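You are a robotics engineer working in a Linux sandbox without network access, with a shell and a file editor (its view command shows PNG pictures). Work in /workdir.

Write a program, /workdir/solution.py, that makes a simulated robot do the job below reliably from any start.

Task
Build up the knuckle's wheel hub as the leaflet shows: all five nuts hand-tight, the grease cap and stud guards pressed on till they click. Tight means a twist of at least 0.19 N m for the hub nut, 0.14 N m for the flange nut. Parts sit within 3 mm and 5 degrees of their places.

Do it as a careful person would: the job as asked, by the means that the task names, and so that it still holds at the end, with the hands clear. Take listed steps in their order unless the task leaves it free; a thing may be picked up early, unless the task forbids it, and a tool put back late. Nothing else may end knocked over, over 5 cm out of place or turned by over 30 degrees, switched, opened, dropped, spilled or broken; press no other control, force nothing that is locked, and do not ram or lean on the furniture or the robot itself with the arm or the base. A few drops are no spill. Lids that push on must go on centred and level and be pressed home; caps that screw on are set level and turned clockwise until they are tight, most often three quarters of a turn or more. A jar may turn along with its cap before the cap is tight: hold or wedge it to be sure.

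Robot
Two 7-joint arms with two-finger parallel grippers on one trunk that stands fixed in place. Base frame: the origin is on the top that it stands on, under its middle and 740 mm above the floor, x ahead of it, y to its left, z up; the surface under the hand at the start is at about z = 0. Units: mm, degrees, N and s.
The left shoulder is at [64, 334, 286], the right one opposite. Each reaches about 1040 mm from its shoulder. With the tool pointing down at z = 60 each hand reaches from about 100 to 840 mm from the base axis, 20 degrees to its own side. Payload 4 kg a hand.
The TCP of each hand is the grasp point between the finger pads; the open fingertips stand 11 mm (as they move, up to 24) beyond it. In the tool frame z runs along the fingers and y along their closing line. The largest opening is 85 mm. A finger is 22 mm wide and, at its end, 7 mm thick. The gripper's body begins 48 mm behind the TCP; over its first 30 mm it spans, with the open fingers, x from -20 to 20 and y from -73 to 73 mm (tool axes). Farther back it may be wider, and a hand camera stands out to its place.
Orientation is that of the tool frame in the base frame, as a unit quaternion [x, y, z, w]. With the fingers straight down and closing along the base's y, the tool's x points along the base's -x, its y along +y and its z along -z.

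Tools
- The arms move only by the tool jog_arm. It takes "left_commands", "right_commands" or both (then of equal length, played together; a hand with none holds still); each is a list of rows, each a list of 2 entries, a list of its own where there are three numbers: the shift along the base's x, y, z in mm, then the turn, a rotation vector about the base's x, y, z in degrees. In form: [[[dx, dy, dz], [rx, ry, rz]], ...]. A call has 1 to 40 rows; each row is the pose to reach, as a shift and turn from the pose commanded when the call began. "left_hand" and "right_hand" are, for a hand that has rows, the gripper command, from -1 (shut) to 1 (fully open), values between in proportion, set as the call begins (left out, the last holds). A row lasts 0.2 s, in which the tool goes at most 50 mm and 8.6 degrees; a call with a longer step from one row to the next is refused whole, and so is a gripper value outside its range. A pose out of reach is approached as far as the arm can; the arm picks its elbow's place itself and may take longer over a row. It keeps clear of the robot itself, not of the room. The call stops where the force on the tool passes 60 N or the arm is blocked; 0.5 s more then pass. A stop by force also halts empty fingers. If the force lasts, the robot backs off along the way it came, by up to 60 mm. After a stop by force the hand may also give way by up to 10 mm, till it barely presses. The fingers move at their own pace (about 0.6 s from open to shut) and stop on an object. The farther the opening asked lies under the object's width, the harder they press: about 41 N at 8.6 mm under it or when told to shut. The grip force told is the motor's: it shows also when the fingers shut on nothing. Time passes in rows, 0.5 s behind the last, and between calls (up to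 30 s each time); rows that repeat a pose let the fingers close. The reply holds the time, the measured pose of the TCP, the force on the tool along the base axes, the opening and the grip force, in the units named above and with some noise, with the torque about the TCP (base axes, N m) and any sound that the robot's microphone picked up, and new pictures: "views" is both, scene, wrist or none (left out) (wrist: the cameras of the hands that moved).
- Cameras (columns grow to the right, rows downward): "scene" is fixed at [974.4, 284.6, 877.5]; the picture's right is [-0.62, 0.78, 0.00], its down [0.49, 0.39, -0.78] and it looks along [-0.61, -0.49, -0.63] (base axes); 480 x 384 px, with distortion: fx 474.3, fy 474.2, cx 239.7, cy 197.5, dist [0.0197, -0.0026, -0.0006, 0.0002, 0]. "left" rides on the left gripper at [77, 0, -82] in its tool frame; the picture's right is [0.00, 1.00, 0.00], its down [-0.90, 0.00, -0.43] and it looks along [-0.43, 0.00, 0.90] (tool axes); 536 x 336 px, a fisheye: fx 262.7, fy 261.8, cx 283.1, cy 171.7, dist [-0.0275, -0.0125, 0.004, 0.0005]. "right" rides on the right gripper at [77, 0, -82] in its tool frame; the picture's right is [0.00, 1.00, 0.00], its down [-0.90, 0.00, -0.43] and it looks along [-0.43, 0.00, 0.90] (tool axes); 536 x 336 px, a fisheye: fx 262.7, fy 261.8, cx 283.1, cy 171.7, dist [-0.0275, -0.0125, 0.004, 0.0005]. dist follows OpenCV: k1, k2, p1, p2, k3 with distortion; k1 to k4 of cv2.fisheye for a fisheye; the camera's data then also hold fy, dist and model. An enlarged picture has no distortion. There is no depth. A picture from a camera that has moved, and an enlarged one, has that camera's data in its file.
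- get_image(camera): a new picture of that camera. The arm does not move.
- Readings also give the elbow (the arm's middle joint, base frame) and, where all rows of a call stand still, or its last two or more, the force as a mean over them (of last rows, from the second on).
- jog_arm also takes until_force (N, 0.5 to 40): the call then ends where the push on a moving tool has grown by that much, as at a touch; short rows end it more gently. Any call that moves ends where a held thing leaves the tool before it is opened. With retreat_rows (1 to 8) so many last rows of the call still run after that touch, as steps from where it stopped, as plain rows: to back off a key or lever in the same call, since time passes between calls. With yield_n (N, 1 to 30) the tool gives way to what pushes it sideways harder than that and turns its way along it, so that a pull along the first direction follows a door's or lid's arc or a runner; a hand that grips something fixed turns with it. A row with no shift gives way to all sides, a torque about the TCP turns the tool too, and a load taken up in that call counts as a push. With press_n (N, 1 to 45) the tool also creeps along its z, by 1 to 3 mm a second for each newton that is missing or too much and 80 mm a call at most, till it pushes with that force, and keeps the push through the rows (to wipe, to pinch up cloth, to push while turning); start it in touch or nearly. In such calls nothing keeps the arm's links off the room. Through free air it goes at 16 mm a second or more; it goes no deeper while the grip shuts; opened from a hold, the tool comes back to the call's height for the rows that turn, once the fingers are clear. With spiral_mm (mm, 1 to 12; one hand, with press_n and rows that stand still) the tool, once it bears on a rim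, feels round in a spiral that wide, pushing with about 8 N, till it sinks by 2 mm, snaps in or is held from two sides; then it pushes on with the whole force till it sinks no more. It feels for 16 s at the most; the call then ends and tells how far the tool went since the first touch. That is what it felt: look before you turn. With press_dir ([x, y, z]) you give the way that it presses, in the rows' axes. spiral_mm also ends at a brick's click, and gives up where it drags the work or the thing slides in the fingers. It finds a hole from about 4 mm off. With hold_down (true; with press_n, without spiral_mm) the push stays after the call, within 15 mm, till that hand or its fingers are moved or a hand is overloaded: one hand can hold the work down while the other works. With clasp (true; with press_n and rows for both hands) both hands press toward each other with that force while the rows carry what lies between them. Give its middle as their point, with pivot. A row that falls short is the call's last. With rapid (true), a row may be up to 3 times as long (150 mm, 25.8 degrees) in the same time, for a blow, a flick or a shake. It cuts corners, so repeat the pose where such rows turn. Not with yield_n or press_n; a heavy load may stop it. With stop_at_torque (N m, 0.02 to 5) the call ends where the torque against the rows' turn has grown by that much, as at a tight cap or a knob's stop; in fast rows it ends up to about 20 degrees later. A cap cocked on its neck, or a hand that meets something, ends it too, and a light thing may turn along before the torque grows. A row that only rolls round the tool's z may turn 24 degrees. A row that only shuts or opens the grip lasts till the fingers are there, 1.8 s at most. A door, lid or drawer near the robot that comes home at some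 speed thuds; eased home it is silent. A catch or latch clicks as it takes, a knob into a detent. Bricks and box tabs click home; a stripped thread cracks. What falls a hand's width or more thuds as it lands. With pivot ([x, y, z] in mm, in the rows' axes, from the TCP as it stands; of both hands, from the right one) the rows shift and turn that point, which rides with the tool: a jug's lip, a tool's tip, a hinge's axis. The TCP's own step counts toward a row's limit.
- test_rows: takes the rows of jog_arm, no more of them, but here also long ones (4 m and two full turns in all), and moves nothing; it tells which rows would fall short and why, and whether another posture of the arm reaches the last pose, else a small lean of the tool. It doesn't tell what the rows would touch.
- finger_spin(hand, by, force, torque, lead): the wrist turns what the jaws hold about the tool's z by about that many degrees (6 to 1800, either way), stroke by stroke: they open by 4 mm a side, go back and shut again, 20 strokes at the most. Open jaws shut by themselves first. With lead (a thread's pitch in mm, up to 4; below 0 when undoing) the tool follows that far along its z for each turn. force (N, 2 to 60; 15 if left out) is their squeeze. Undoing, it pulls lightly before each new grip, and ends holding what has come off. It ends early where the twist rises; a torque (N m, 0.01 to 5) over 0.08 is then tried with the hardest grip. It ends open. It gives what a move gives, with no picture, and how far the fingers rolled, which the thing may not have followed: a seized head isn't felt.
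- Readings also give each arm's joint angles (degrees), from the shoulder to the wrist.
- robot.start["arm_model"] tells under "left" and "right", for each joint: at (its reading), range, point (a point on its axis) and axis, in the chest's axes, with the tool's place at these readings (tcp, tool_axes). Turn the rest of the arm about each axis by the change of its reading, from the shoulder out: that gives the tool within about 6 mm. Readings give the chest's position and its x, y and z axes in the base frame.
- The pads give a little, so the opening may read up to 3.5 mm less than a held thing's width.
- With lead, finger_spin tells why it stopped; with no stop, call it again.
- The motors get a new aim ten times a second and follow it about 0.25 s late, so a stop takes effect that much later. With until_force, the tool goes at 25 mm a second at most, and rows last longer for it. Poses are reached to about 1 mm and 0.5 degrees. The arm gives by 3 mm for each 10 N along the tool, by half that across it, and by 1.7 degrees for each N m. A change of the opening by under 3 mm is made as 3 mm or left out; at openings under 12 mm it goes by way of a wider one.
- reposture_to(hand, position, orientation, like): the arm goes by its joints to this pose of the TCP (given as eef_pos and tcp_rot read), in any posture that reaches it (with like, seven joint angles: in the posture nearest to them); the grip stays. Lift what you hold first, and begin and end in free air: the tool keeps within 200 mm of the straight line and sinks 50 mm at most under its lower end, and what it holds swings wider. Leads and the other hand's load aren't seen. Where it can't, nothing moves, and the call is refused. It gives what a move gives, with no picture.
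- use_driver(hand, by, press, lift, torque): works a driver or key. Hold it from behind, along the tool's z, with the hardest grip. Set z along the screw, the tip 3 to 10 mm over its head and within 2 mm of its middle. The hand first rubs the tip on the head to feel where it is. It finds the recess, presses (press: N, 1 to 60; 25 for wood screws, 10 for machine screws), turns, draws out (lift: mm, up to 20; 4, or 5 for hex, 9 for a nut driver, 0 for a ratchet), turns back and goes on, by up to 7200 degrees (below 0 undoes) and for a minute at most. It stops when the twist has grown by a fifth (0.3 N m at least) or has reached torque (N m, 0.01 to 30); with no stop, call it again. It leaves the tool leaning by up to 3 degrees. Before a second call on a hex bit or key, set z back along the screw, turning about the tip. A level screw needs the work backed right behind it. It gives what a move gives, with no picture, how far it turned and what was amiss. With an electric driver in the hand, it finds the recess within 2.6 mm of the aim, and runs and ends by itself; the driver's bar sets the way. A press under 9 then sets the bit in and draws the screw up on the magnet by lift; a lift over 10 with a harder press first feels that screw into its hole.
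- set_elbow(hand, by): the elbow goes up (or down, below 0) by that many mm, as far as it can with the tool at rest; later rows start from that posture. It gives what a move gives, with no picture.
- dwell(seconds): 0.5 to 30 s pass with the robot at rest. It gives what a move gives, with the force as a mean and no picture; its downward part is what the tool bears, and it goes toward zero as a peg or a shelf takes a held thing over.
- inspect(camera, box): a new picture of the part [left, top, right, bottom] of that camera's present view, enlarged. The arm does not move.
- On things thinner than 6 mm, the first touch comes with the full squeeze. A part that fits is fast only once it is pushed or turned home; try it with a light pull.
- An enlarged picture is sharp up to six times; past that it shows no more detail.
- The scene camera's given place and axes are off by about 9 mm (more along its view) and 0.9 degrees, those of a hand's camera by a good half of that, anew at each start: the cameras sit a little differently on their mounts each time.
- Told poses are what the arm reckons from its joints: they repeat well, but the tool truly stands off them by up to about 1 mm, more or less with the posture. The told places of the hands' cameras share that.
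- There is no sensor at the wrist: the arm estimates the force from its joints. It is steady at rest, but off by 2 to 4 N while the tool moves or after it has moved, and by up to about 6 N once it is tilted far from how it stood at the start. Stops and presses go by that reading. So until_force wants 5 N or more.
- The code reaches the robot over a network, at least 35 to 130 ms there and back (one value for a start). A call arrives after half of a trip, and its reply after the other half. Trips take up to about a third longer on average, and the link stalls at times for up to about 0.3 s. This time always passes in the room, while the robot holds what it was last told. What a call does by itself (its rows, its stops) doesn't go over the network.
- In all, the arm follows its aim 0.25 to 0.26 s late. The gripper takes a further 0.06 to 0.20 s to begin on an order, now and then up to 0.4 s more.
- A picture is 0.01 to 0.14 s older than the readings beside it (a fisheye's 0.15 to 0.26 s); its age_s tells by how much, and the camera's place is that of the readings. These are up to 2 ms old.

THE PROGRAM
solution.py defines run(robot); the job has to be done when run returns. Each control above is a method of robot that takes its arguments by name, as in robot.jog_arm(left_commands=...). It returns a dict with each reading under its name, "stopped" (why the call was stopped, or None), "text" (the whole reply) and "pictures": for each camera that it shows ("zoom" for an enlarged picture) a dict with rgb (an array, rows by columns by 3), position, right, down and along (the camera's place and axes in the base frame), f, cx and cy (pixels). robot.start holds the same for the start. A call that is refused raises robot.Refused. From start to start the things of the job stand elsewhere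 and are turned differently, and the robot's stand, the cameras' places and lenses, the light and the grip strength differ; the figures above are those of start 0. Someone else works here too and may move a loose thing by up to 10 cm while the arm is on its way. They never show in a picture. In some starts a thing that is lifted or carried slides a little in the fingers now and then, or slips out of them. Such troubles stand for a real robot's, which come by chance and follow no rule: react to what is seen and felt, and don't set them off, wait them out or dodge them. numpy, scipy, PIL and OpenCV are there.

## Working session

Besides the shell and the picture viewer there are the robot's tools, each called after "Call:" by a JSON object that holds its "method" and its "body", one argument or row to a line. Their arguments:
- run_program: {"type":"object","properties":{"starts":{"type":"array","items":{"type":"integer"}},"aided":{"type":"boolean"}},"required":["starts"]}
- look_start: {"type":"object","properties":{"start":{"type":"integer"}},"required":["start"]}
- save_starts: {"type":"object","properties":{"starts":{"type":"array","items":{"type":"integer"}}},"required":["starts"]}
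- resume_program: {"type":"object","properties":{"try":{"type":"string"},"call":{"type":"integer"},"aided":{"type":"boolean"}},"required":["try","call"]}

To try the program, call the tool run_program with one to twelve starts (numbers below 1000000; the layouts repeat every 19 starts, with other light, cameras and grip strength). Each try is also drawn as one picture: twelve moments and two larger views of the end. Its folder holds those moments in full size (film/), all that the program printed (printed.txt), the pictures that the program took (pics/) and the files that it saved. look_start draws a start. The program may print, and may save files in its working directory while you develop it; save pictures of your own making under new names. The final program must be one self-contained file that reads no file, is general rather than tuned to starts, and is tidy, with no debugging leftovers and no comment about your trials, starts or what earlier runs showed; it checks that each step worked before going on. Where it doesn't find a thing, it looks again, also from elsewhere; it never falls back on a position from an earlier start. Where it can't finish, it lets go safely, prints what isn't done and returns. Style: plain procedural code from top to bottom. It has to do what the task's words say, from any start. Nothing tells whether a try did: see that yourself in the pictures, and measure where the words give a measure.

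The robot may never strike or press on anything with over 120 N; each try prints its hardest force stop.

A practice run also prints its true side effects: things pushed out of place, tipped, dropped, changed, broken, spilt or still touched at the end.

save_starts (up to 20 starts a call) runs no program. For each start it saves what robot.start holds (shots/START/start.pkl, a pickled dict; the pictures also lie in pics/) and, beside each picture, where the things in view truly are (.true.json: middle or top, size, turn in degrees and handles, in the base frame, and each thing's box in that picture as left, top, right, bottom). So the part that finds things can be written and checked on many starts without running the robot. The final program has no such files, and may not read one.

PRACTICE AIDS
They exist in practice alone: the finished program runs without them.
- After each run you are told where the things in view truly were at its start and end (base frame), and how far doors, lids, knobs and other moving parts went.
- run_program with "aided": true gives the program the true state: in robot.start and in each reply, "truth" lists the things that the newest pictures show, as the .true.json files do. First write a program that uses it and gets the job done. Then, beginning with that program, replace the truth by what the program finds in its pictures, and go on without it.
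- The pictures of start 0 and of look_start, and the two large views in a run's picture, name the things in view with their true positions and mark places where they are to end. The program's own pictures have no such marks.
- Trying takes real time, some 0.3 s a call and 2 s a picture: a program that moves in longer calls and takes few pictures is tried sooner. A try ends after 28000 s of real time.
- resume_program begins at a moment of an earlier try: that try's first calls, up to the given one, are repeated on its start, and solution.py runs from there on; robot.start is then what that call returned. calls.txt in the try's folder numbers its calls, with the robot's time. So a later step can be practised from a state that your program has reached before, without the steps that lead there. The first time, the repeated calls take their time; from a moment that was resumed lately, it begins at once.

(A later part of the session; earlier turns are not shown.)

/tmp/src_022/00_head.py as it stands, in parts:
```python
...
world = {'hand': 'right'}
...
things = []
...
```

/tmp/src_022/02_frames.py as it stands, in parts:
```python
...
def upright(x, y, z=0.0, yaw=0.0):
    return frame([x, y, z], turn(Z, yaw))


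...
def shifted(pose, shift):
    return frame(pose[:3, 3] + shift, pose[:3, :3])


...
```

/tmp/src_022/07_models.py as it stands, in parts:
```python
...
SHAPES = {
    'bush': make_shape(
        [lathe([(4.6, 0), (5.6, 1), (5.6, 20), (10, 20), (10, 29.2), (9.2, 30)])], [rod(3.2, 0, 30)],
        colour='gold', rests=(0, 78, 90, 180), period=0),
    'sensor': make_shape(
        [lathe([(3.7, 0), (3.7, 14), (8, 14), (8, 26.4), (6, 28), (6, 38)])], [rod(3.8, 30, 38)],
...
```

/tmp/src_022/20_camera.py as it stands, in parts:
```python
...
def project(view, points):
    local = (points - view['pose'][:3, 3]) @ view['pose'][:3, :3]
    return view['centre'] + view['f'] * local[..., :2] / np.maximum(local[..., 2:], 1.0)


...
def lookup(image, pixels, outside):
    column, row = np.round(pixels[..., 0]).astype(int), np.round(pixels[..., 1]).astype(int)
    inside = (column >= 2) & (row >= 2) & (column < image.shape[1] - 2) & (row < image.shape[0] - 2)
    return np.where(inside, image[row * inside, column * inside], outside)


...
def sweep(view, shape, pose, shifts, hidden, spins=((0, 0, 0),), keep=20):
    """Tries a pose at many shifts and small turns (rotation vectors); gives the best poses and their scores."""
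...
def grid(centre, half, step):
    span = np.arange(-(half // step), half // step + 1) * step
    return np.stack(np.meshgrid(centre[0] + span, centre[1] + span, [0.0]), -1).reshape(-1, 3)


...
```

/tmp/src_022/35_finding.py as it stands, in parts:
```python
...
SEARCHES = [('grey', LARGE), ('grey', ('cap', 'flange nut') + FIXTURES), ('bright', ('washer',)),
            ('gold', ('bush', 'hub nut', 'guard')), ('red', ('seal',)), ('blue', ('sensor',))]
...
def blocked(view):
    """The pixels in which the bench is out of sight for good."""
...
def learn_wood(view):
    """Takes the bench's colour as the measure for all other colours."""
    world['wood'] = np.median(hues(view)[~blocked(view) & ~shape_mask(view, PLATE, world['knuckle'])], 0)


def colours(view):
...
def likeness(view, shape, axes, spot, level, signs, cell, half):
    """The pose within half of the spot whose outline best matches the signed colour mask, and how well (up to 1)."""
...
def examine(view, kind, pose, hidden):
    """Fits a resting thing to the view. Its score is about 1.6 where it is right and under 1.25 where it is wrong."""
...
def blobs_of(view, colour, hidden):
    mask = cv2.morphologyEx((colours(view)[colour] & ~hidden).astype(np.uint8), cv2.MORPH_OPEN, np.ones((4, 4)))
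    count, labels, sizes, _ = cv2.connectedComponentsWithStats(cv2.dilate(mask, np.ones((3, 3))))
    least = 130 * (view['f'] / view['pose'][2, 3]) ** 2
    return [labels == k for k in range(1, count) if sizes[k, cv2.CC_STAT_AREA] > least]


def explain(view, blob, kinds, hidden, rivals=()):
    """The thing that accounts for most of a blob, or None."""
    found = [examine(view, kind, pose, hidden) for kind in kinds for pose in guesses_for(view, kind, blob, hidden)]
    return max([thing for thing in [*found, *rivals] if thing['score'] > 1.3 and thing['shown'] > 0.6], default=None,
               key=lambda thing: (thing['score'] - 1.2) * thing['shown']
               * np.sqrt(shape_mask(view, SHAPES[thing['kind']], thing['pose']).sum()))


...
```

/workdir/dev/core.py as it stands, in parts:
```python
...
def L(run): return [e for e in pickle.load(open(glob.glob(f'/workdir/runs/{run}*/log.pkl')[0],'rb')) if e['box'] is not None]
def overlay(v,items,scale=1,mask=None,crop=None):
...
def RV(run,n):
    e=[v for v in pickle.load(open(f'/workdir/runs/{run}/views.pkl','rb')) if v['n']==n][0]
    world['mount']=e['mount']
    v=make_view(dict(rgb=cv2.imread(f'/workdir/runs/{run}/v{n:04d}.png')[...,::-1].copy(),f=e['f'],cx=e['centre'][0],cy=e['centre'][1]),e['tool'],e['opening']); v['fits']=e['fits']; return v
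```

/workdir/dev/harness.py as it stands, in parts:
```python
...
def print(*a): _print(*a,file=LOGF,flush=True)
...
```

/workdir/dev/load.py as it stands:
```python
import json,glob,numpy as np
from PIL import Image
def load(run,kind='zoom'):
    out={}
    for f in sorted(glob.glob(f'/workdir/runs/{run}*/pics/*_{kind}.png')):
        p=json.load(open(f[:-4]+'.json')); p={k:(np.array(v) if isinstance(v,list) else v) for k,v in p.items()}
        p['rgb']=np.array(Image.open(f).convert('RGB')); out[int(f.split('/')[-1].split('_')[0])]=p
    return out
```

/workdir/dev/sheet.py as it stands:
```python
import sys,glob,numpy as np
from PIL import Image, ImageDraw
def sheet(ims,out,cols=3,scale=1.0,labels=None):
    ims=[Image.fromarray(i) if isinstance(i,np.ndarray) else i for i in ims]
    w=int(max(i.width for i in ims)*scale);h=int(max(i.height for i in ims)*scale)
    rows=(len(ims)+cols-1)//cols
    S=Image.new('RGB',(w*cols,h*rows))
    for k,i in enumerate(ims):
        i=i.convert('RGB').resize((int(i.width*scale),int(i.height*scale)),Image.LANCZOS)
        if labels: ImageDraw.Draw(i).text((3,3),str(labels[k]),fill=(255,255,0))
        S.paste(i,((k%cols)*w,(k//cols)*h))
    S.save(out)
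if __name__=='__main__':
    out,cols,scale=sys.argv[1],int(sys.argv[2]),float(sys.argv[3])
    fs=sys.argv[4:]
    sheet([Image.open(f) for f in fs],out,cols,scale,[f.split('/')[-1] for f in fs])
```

Call:
{"method": "run_program", "body": {
  "starts": [0,19,38,57,54,55],
  "aided": true
}}

```text
start 0: the program ran to its end; ended at 271 s after 144 calls; force stops 0; side effects: none; picture: runs/024_start0/film.png
truly, at the start (base frame, mm): splash shield middle [198.0, -703.0, 8.0], turned -178.0 degrees; bearing unit middle [407.0, -584.0, 24.0], turned 10.0 degrees; grease seal middle [415.0, -385.0, 4.0], turned -122.0 degrees; wheel hub middle [144.0, -14.0, 38.0], turned 0.0 degrees; hub washer middle [215.0, 85.0, 14.0], turned 90.0 degrees; guide bush middle [215.0, -68.0, 13.0], turned 42.0 degrees; guide bush middle [430.0, -90.0, 15.0], turned 27.0 degrees; speed sensor middle [233.0, -256.0, 29.0], turned 48.0 degrees; flange nut middle [410.0, 57.0, 7.0], turned -166.0 degrees; flange nut middle [65.0, 47.0, 7.0], turned -114.0 degrees; flange nut middle [283.0, 83.0, 7.0], turned 135.0 degrees; flange nut middle [229.0, 162.0, 7.0], turned -125.0 degrees; hub nut middle [91.0, -177.0, 7.0], turned 164.0 degrees; grease cap middle [166.0, 154.0, 12.0], turned 96.0 degrees; stud guard middle [406.0, -228.0, 13.0], turned 37.0 degrees; stud guard middle [384.0, -97.0, 13.0], turned -113.0 degrees
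truly, at the end (base frame, mm): splash shield middle [198.0, -703.0, 8.0], turned -178.0 degrees; bearing unit middle [407.0, -584.0, 24.0], turned 10.0 degrees; grease seal middle [415.0, -385.0, 4.0], turned -122.0 degrees; wheel hub middle [144.0, -14.0, 38.0], turned 0.0 degrees; hub washer middle [215.0, 85.0, 14.0], turned 90.0 degrees; guide bush middle [215.0, -65.0, 12.0], turned 44.0 degrees; guide bush middle [430.0, -90.0, 15.0], turned 27.0 degrees; speed sensor middle [233.0, -256.0, 29.0], turned 48.0 degrees; flange nut middle [410.0, 57.0, 7.0], turned -166.0 degrees; flange nut middle [65.0, 47.0, 7.0], turned -114.0 degrees; flange nut middle [283.0, 83.0, 7.0], turned 135.0 degrees; flange nut middle [229.0, 162.0, 7.0], turned -125.0 degrees; hub nut middle [91.0, -177.0, 7.0], turned 164.0 degrees; grease cap middle [166.0, 154.0, 12.0], turned 96.0 degrees; stud guard middle [406.0, -228.0, 13.0], turned 37.0 degrees; stud guard middle [384.0, -97.0, 13.0], turned -113.0 degrees
no way 20 20
BT (30, 6, 16, -1.5) [0.2, -0.0, 8.0] [2.9, -0.9, 2.3] [3.2, -1.0, 3.1] 0.0 -> 0.0 no
no way 20 20
BT (45, 6, 16, -1.5) [0.6, 1.0, 7.1] [2.9, -2.1, -2.1] [3.0, -2.2, -2.0] 9.9 -> 9.9 OK
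BT (30, 0, 13, 0) [1.0, 1.3, -0.1] None [0.2, 0.8, 0.4] 9.9 -> 9.9 OK
no way 20 20
BT (45, 6, 16, -1.5) [0.3, 0.1, 7.3] [2.8, -0.8, 2.0] [2.8, -0.7, 2.1] 0.0 -> 0.0 no

start 19: the program ran to its end; ended at 258 s after 136 calls; force stops 0; side effects: none; picture: runs/024_start19/film.png
truly, at the start (base frame, mm): splash shield middle [198.0, -703.0, 8.0], turned -178.0 degrees; bearing unit middle [407.0, -584.0, 24.0], turned 10.0 degrees; grease seal middle [415.0, -385.0, 4.0], turned -122.0 degrees; wheel hub middle [144.0, -14.0, 38.0], turned 0.0 degrees; hub washer middle [215.0, 85.0, 14.0], turned 90.0 degrees; guide bush middle [215.0, -68.0, 13.0], turned 42.0 degrees; guide bush middle [430.0, -90.0, 15.0], turned 27.0 degrees; speed sensor middle [233.0, -256.0, 29.0], turned 48.0 degrees; flange nut middle [410.0, 57.0, 7.0], turned -166.0 degrees; flange nut middle [65.0, 47.0, 7.0], turned -114.0 degrees; flange nut middle [283.0, 83.0, 7.0], turned 135.0 degrees; flange nut middle [229.0, 162.0, 7.0], turned -125.0 degrees; hub nut middle [91.0, -177.0, 7.0], turned 164.0 degrees; grease cap middle [166.0, 154.0, 12.0], turned 96.0 degrees; stud guard middle [406.0, -228.0, 13.0], turned 37.0 degrees; stud guard middle [384.0, -97.0, 13.0], turned -113.0 degrees
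truly, at the end (base frame, mm): splash shield middle [198.0, -703.0, 8.0], turned -178.0 degrees; bearing unit middle [407.0, -584.0, 24.0], turned 10.0 degrees; grease seal middle [415.0, -385.0, 4.0], turned -122.0 degrees; wheel hub middle [144.0, -14.0, 38.0], turned 0.0 degrees; hub washer middle [215.0, 85.0, 14.0], turned 90.0 degrees; guide bush middle [217.0, -67.0, 12.0], turned 33.0 degrees; guide bush middle [430.0, -90.0, 15.0], turned 27.0 degrees; speed sensor middle [233.0, -256.0, 29.0], turned 48.0 degrees; flange nut middle [410.0, 57.0, 7.0], turned -166.0 degrees; flange nut middle [65.0, 47.0, 7.0], turned -114.0 degrees; flange nut middle [283.0, 83.0, 7.0], turned 135.0 degrees; flange nut middle [229.0, 162.0, 7.0], turned -125.0 degrees; hub nut middle [91.0, -177.0, 7.0], turned 164.0 degrees; grease cap middle [166.0, 154.0, 12.0], turned 96.0 degrees; stud guard middle [406.0, -228.0, 13.0], turned 37.0 degrees; stud guard middle [384.0, -97.0, 13.0], turned -113.0 degrees
no way 20 20
BT (30, 6, 16, -1.5) [0.2, 0.4, 8.4] [2.9, 0.1, 2.5] [2.8, 0.1, 2.6] 0.0 -> 0.0 no
no way 20 20
BT (45, 6, 16, -1.5) [0.5, 0.3, 7.5] [2.4, -0.5, 0.7] [2.5, -0.1, 0.8] 0.0 -> 0.0 no
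BT (30, 0, 13, 0) [0.2, 0.2, 1.2] None [-0.1, 0.0, 3.5] 0.0 -> 0.0 no
no way 20 20
BT (45, 6, 16, -1.5) [0.6, -0.2, 7.4] [2.8, -1.8, -1.1] [2.1, -1.3, -0.7] 0.0 -> 0.0 no

start 38: the program ran to its end; ended at 280 s after 142 calls; force stops 0; side effects: none; picture: runs/024_start38/film.png
truly, at the start (base frame, mm): splash shield middle [198.0, -703.0, 8.0], turned -178.0 degrees; bearing unit middle [407.0, -583.0, 24.0], turned 10.0 degrees; grease seal middle [415.0, -385.0, 4.0], turned -122.0 degrees; wheel hub middle [144.0, -14.0, 38.0], turned 0.0 degrees; hub washer middle [215.0, 85.0, 14.0], turned 90.0 degrees; guide bush middle [215.0, -68.0, 13.0], turned 42.0 degrees; guide bush middle [430.0, -90.0, 15.0], turned 27.0 degrees; speed sensor middle [233.0, -256.0, 29.0], turned 48.0 degrees; flange nut middle [410.0, 58.0, 7.0], turned -166.0 degrees; flange nut middle [65.0, 47.0, 7.0], turned -114.0 degrees; flange nut middle [283.0, 83.0, 7.0], turned 135.0 degrees; flange nut middle [229.0, 162.0, 7.0], turned -125.0 degrees; hub nut middle [91.0, -177.0, 7.0], turned 164.0 degrees; grease cap middle [166.0, 154.0, 12.0], turned 96.0 degrees; stud guard middle [406.0, -228.0, 13.0], turned 37.0 degrees; stud guard middle [384.0, -97.0, 13.0], turned -113.0 degrees
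truly, at the end (base frame, mm): splash shield middle [198.0, -703.0, 8.0], turned -178.0 degrees; bearing unit middle [407.0, -583.0, 24.0], turned 10.0 degrees; grease seal middle [415.0, -385.0, 4.0], turned -122.0 degrees; wheel hub middle [144.0, -14.0, 38.0], turned 0.0 degrees; hub washer middle [215.0, 85.0, 14.0], turned 90.0 degrees; guide bush middle [215.0, -67.0, 12.0], turned 47.0 degrees; guide bush middle [430.0, -90.0, 15.0], turned 27.0 degrees; speed sensor middle [233.0, -256.0, 29.0], turned 48.0 degrees; flange nut middle [410.0, 58.0, 7.0], turned -166.0 degrees; flange nut middle [65.0, 47.0, 7.0], turned -114.0 degrees; flange nut middle [283.0, 83.0, 7.0], turned 135.0 degrees; flange nut middle [229.0, 162.0, 7.0], turned -125.0 degrees; hub nut middle [91.0, -177.0, 7.0], turned 164.0 degrees; grease cap middle [166.0, 154.0, 12.0], turned 96.0 degrees; stud guard middle [406.0, -228.0, 13.0], turned 37.0 degrees; stud guard middle [384.0, -97.0, 13.0], turned -113.0 degrees
no way 20 20
BT (30, 6, 16, -1.5) [0.3, 0.3, 8.4] [2.8, 0.1, 1.7] [2.9, 0.1, 2.2] 0.0 -> 0.0 no
no way 20 20
BT (45, 6, 16, -1.5) [0.1, 0.2, 7.8] [3.6, -2.1, -1.5] [2.7, -1.4, -1.1] 10.1 -> 10.1 OK
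BT (30, 0, 13, 0) [0.4, 1.4, 0.5] None [0.7, 0.6, 0.7] 10.1 -> 10.1 OK
no way 20 20
BT (45, 6, 16, -1.5) [-0.2, -0.3, 7.9] [3.9, 0.0, 1.2] [3.8, 0.2, 1.2] 0.0 -> 0.0 no

start 57: the program ran to its end; ended at 287 s after 138 calls; force stops 0; side effects: none; picture: runs/024_start57/film.png
truly, at the start (base frame, mm): splash shield middle [198.0, -703.0, 8.0], turned -178.0 degrees; bearing unit middle [407.0, -583.0, 24.0], turned 10.0 degrees; grease seal middle [415.0, -385.0, 4.0], turned -122.0 degrees; wheel hub middle [144.0, -14.0, 38.0], turned 0.0 degrees; hub washer middle [215.0, 85.0, 14.0], turned 90.0 degrees; guide bush middle [215.0, -68.0, 13.0], turned 42.0 degrees; guide bush middle [430.0, -90.0, 15.0], turned 27.0 degrees; speed sensor middle [233.0, -256.0, 29.0], turned 48.0 degrees; flange nut middle [410.0, 58.0, 7.0], turned -166.0 degrees; flange nut middle [65.0, 47.0, 7.0], turned -114.0 degrees; flange nut middle [283.0, 83.0, 7.0], turned 135.0 degrees; flange nut middle [229.0, 162.0, 7.0], turned -125.0 degrees; hub nut middle [91.0, -177.0, 7.0], turned 164.0 degrees; grease cap middle [166.0, 154.0, 12.0], turned 96.0 degrees; stud guard middle [406.0, -228.0, 13.0], turned 37.0 degrees; stud guard middle [384.0, -97.0, 13.0], turned -113.0 degrees
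truly, at the end (base frame, mm): splash shield middle [198.0, -703.0, 8.0], turned -178.0 degrees; bearing unit middle [407.0, -583.0, 24.0], turned 10.0 degrees; grease seal middle [415.0, -385.0, 4.0], turned -122.0 degrees; wheel hub middle [144.0, -14.0, 38.0], turned 0.0 degrees; hub washer middle [215.0, 85.0, 14.0], turned 90.0 degrees; guide bush middle [214.0, -65.0, 12.0], turned 84.0 degrees; guide bush middle [430.0, -90.0, 15.0], turned 27.0 degrees; speed sensor middle [233.0, -256.0, 29.0], turned 48.0 degrees; flange nut middle [410.0, 58.0, 7.0], turned -166.0 degrees; flange nut middle [65.0, 47.0, 7.0], turned -114.0 degrees; flange nut middle [283.0, 83.0, 7.0], turned 135.0 degrees; flange nut middle [229.0, 162.0, 7.0], turned -125.0 degrees; hub nut middle [91.0, -177.0, 7.0], turned 164.0 degrees; grease cap middle [166.0, 154.0, 12.0], turned 96.0 degrees; stud guard middle [406.0, -228.0, 13.0], turned 37.0 degrees; stud guard middle [384.0, -97.0, 13.0], turned -113.0 degrees
no way 20 20
BT (30, 6, 16, -1.5) [-1.0, -0.2, 8.6] [1.2, 0.3, 2.1] [1.0, 0.6, 2.3] 0.0 -> 0.0 no
no way 20 20
BT (45, 6, 16, -1.5) [0.7, 0.1, 4.7] [4.2, -0.5, -2.1] [6.6, -0.3, -2.7] 0.0 -> 0.0 no
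BT (30, 0, 13, 0) [0.1, 0.3, 0.4] None [0.2, 0.7, 0.9] 0.0 -> 0.0 no
no way 20 20
BT (45, 6, 16, -1.5) [1.0, -0.3, 4.3] [4.0, -0.1, -1.0] [4.2, 3.8, -2.7] 0.0 -> 0.0 no

start 54: the program ran to its end; ended at 245 s after 129 calls; force stops 0; side effects: none; picture: runs/024_start54/film.png
truly, at the start (base frame, mm): splash shield middle [260.0, -685.0, 8.0], turned -95.0 degrees; bearing unit middle [407.0, -507.0, 24.0], turned 156.0 degrees; grease seal middle [436.0, -731.0, 4.0], turned 146.0 degrees; wheel hub middle [339.0, 187.0, 38.0], turned -108.0 degrees; hub washer middle [215.0, 85.0, 14.0], turned 90.0 degrees; guide bush middle [387.0, -84.0, 15.0], turned 91.0 degrees; guide bush middle [91.0, -59.0, 15.0], turned -142.0 degrees; speed sensor middle [200.0, 124.0, 19.0], turned -53.0 degrees; flange nut middle [347.0, 68.0, 7.0], turned -57.0 degrees; flange nut middle [159.0, -165.0, 7.0], turned -104.0 degrees; flange nut middle [374.0, -24.0, 7.0], turned 91.0 degrees; flange nut middle [431.0, -203.0, 7.0], turned -100.0 degrees; hub nut middle [143.0, -71.0, 7.0], turned -148.0 degrees; grease cap middle [251.0, -150.0, 12.0], turned -71.0 degrees; stud guard middle [477.0, -93.0, 13.0], turned 27.0 degrees; stud guard middle [448.0, -259.0, 13.0], turned -1.0 degrees
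truly, at the end (base frame, mm): splash shield middle [260.0, -685.0, 8.0], turned -95.0 degrees; bearing unit middle [407.0, -507.0, 24.0], turned 156.0 degrees; grease seal middle [436.0, -731.0, 4.0], turned 146.0 degrees; wheel hub middle [339.0, 187.0, 38.0], turned -108.0 degrees; hub washer middle [156.0, 289.0, 2.0], turned 31.0 degrees; guide bush middle [387.0, -84.0, 15.0], turned 91.0 degrees; guide bush middle [91.0, -59.0, 15.0], turned -142.0 degrees; speed sensor middle [200.0, 124.0, 19.0], turned -53.0 degrees; flange nut middle [347.0, 68.0, 7.0], turned -57.0 degrees; flange nut middle [159.0, -165.0, 7.0], turned -104.0 degrees; flange nut middle [374.0, -24.0, 7.0], turned 91.0 degrees; flange nut middle [431.0, -203.0, 7.0], turned -100.0 degrees; hub nut middle [143.0, -71.0, 7.0], turned -148.0 degrees; grease cap middle [251.0, -150.0, 12.0], turned -71.0 degrees; stud guard middle [477.0, -93.0, 13.0], turned 27.0 degrees; stud guard middle [448.0, -259.0, 13.0], turned -1.0 degrees
WT slant 0 mode 2 z 24.1 21.7 (10) 22.9 (9) 31.9 OK ([-1.9, -0.1, 22.3], 1)
WT slant 0 mode 2 z 24.5 21.8 (8) 23.0 (9) 31.9 OK ([-1.7, -0.1, 22.5], 1)
WT slant 10 mode 2 z 25.9 23.5 (9) 25.8 (10) 0.0 no 
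WT slant 20 mode 2 z 26.4 24.3 (9) 26.0 (0) 0.0 no 
st):
  File "solution.py", line 1801, in run
    else: washer_tests(rng); elbow_test()
          ~~~~~~~~~~~~^^^^^
  File "solution.py", line 1771, in washer_tests
    t=loose('washer')[0]
      ~~~~~~~~~~~~~~~^^^
IndexError: list index out of range

start 55: the program ran to its end; ended at 139 s after 72 calls; force stops 0; side effects: none; picture: runs/024_start55/film.png
truly, at the start (base frame, mm): splash shield middle [193.0, -532.0, 8.0], turned 71.0 degrees; bearing unit middle [407.0, -520.0, 24.0], turned 20.0 degrees; grease seal middle [404.0, -687.0, 4.0], turned -125.0 degrees; wheel hub middle [145.0, 49.0, 38.0], turned 19.0 degrees; hub washer middle [215.0, 135.0, 14.0], turned 90.0 degrees; guide bush middle [101.0, -40.0, 15.0], turned 60.0 degrees; guide bush middle [180.0, -51.0, 15.0], turned -29.0 degrees; speed sensor middle [222.0, -75.0, 19.0], turned -49.0 degrees; flange nut middle [458.0, -86.0, 7.0], turned -158.0 degrees; flange nut middle [475.0, -270.0, 7.0], turned 136.0 degrees; flange nut middle [367.0, 107.0, 7.0], turned 113.0 degrees; flange nut middle [404.0, -202.0, 7.0], turned -133.0 degrees; hub nut middle [129.0, 184.0, 7.0], turned 112.0 degrees; grease cap middle [286.0, 261.0, 12.0], turned 146.0 degrees; stud guard middle [395.0, -47.0, 13.0], turned -81.0 degrees; stud guard middle [259.0, -61.0, 13.0], turned 180.0 degrees
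truly, at the end (base frame, mm): splash shield middle [193.0, -532.0, 8.0], turned 71.0 degrees; bearing unit middle [407.0, -520.0, 24.0], turned 20.0 degrees; grease seal middle [404.0, -687.0, 4.0], turned -125.0 degrees; wheel hub middle [145.0, 49.0, 38.0], turned 19.0 degrees; hub washer middle [215.0, 135.0, 14.0], turned 90.0 degrees; guide bush middle [101.0, -40.0, 15.0], turned 60.0 degrees; guide bush middle [180.0, -51.0, 15.0], turned -29.0 degrees; speed sensor middle [222.0, -75.0, 19.0], turned -49.0 degrees; flange nut middle [458.0, -86.0, 7.0], turned -158.0 degrees; flange nut middle [475.0, -270.0, 7.0], turned 136.0 degrees; flange nut middle [367.0, 107.0, 7.0], turned 113.0 degrees; flange nut middle [404.0, -202.0, 7.0], turned -133.0 degrees; hub nut middle [129.0, 184.0, 7.0], turned 112.0 degrees; grease cap middle [286.0, 261.0, 12.0], turned 146.0 degrees; stud guard middle [395.0, -47.0, 13.0], turned -81.0 degrees; stud guard middle [259.0, -61.0, 13.0], turned 180.0 degrees
^^^^^^^^^^^^^^^^^^^
  File "solution.py", line 1690, in pick
    return _pick(thing,seat,way)
  File "solution.py", line 1375, in pick
    raise RuntimeError(f'the {kind} is no longer where it was')
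RuntimeError: the washer is no longer where it was
```

```bash
cd /workdir; export OMP_NUM_THREADS=1; grep "look$\|^BT\|^BUSH\|^TRUE" runs/024_start57/trace.txt | tail -32 | cut -c1-130 | tr '\n' ';'; echo; tail -12 runs/024_start55/trace.txt | head -3 | cut -c1-100; grep "look$\|GONE\|NEW wash" runs/024_start55/trace.txt | tail -3;  grep "look$\|GONE\|NEW\|TRUTH" runs/024_start54/trace.txt | tail -5
```

```text
BT (30, 6, 16, -1.5) [-1.0, -0.2, 8.6] [1.2, 0.3, 2.1] [1.0, 0.6, 2.3] 0.0 -> 0.0 no;TRUE [([213.0, -68.0, 12.0], 59.0, 78), ([430.0, -90.0, 15.0], 27.0, 0)];91 look;TRUE [([213.0, -68.0, 12.0], 59.0, 78), ([430.0, -90.0, 15.0], 27.0, 0)];BUSH [  0.3 -18.1   8. ] [0.03, 0.99, 0.17] 1.5885248610646516;94 look;TRUE [([213.0, -68.0, 12.0], 59.0, 78), ([430.0, -90.0, 15.0], 27.0, 0)];BUSH [  0.2 -18.1   7.8] [0.03, 0.99, 0.17] 1.5885248610646516;99 look;102 look;105 look;BT (45, 6, 16, -1.5) [0.7, 0.1, 4.7] [4.2, -0.5, -2.1] [6.6, -0.3, -2.7] 0.0 -> 0.0 no;TRUE [([215.0, -65.0, 12.0], 109.0, 78), ([430.0, -90.0, 15.0], 27.0, 0)];109 look;TRUE [([215.0, -65.0, 12.0], 109.0, 78), ([430.0, -90.0, 15.0], 27.0, 0)];BUSH [  0.5 -17.5   7.8] [0.03, 0.99, 0.17] 1.5885248610646516;115 look;117 look;120 look;BT (30, 0, 13, 0) [0.1, 0.3, 0.4] None [0.2, 0.7, 0.9] 0.0 -> 0.0 no;TRUE [([213.0, -66.0, 12.0], 86.0, 78), ([430.0, -90.0, 15.0], 27.0, 0)];124 look;TRUE [([213.0, -66.0, 12.0], 86.0, 78), ([430.0, -90.0, 15.0], 27.0, 0)];BUSH [  0.1 -18.6   8.4] [0.03, 0.99, 0.17] 1.5885248610646516;127 look;TRUE [([213.0, -66.0, 12.0], 86.0, 78), ([430.0, -90.0, 15.0], 27.0, 0)];BUSH [  0.3 -17.6   7.8] [0.03, 0.99, 0.17] 1.5885248610646516;132 look;135 look;138 look;BT (45, 6, 16, -1.5) [1.0, -0.3, 4.3] [4.0, -0.1, -1.0] [4.2, 3.8, -2.7] 0.0 -> 0.0 no;TRUE [([214.0, -65.0, 12.0], 84.0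, 78), ([430.0, -90.0, 15.0], 27.0, 0)];
    return _pick(thing,seat,way)
  File "solution.py", line 1375, in pick
    raise RuntimeError(f'the {kind} is no longer where it was')
72 look
   GONE washer [215.7 133.3   0.3]
   GONE flange nut [211.6 146.6  10.6]
106 look
111 look
120 look
129 look
   GONE washer [181.8 214.4  -0.4]
```

```bash
cd /workdir; export OMP_NUM_THREADS=1; python3 - <<'E'
exec(open('/workdir/dev/core.py').read())
ims=[];L=[]
for run,n in (('024_start57',109),('024_start57',115),('024_start57',117),('024_start55',72),('024_start54',129),('024_start38',120)):
    try: v=RV(run,n)
    except Exception as e: print(run,n,e); continue
    ims.append(overlay(v,[(dict(SHAPES[k],sunk=-1),b) for k,a,b in v['fits']],1)); L.append(n)
sheet(ims,'/tmp/s.png',3,.75,L)
E
grep "washer" runs/024_start55/trace.txt | head -3 | cut -c1-100; grep " look\|^BT" runs/024_start38/trace.txt | tail -14 | cut -c1-20 | tr '\n' ' '
```

```text
024_start38 120 list index out of range
   NEW washer [215.7 133.3   0.3] tilt 0 s 1.63
   PICK washer [215.7 133.3   0.3] yaw 0.0 axis [-0.  0.] tilt 0 slant 0 askew 0
   GONE washer [215.7 133.3   0.3]
102 look 105 look BT (45, 6, 16, -1.5) 112 look 116 look 118 look 121 look BT (30, 0, 13, 0) [0 128 look 131 look 136 look 139 look 142 look BT (45, 6, 16, -1.5) 
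```

View /tmp/s.png

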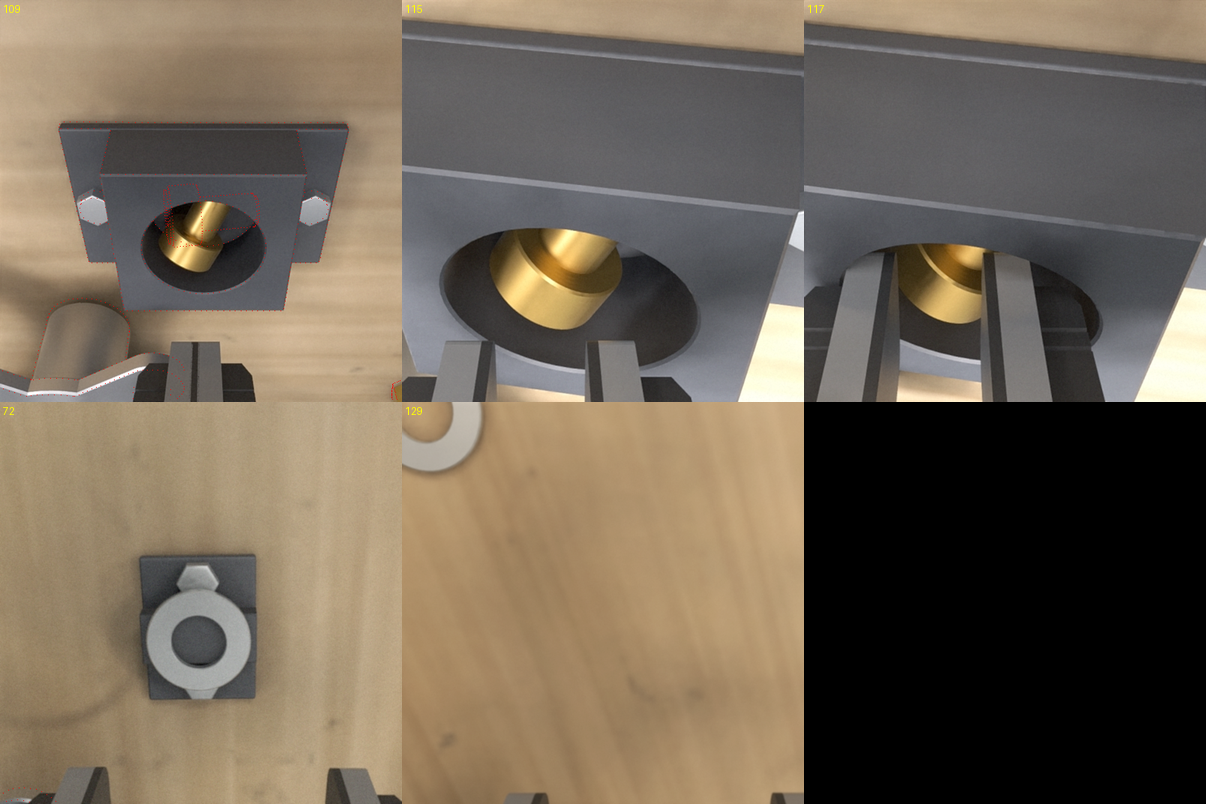

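```bash
cd /workdir; export OMP_NUM_THREADS=1; grep -c "NEW washer rest" runs/022_*/trace.txt runs/024_*/trace.txt | sed 's/runs.//;s/.trace.txt//' | tr '\n' ' '; cat > /tmp/r1.py <<'E'
exec(open('/workdir/dev/core.py').read())
def setup(run):
    try: s=pickle.load(open(f'/workdir/runs/{run}/cp00.pkl','rb')); world.update(s['world'])
    except FileNotFoundError:
        world['knuckle']=upright(315,-250 if run.endswith('55') else -300); 
        ns=[v['n'] for v in pickle.load(open(f'/workdir/runs/{run}/views.pkl','rb'))]
        v=RV(run,ns[0]); v['pose']=v['tool']@pickle.load(open(f'/workdir/runs/{run}/views.pkl','rb'))[10]['mount']; learn_wood(v)
    return [v['n'] for v in pickle.load(open(f'/workdir/runs/{run}/views.pkl','rb'))]
if __name__=='__main__':
  for run in ['024_start55']+['022_start%d'%s for s in (39,40,43,46,49,41)]:
    ns=setup(run); dy=world['knuckle'][1,3]+300; out=[]
    for n in ns[7:19]:
        v=RV(run,n); P=upright(215,85+dy); u=project(v,P[:3,3])
        if not(40<u.min() and u.max()<496) or v['pose'][2,3]<150: continue
        h=blocked(v); things.clear()
        Q=sweep(v,SHAPES['washer rest'],P,grid([0,0],6,.5),h)[0][0]
        e=examine(v,'washer rest',Q,h); w=examine(v,'washer',shifted(e['pose'],12*Z),h); w0=examine(v,'washer',likeness(v,SHAPES['washer'],np.eye(3),e['pose'][:2,3],0,(colours(v)['bright']-.5).astype(np.float32),1.5,10)[0],h)
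        blob=[b for b in blobs_of(v,'grey',h) if lookup(b,u,False)]
        x=explain(v,blob[0],SEARCHES[1][1],h) if blob else None
        out.append('%d: r%.2f/%.2f w%.2f/%.2f w0 %.2f %s'%(n,e['score'],e['outline'],w['score'],w['outline'],w0['score'],x and x['kind']))
    print(run,' | '.join(out))
E
python3 /tmp/r1.py
```

```text
022_start39:1 022_start40:1 022_start41:1 022_start42:1 022_start43:1 022_start44:1 022_start45:1 022_start46:1 022_start47:1 022_start49:1 022_start50:1 022_start51:1 024_start0:1 024_start19:1 024_start38:1 024_start54:1 024_start55:0 024_start57:1 024_start55 56: r1.59/0.95 w1.70/0.80 w0 1.64 None | 60: r1.63/0.96 w1.57/0.72 w0 1.59 washer rest | 72: r1.29/0.85 w1.51/0.78 w0 0.93 None
022_start39 41: r1.53/0.97 w1.63/0.74 w0 1.50 None | 45: r1.62/0.97 w1.70/0.80 w0 1.64 washer rest | 49: r1.61/0.97 w1.61/0.76 w0 1.62 washer rest
022_start40 45: r1.51/0.91 w1.62/0.75 w0 1.49 None | 49: r1.59/0.94 w1.60/0.77 w0 1.60 washer rest
022_start43 41: r1.56/0.94 w1.68/0.78 w0 1.66 None | 45: r1.65/0.96 w1.76/0.83 w0 1.74 None | 49: r1.66/0.97 w1.61/0.74 w0 1.63 washer rest
022_start46 45: r1.56/0.92 w1.46/0.70 w0 1.32 None | 49: r1.63/0.96 w1.63/0.77 w0 1.62 washer rest
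022_start49 41: r1.56/0.94 w1.67/0.77 w0 1.62 None | 45: r1.68/0.98 w1.72/0.79 w0 1.68 washer rest | 49: r1.66/0.97 w1.61/0.74 w0 1.62 washer rest
022_start41 41: r1.48/0.90 w1.46/0.59 w0 1.31 None | 45: r1.62/0.94 w1.62/0.73 w0 1.56 washer rest | 49: r1.62/0.95 w1.68/0.81 w0 1.66 washer rest | 53: r1.57/0.95 w1.63/0.79 w0 1.63 washer rest
```

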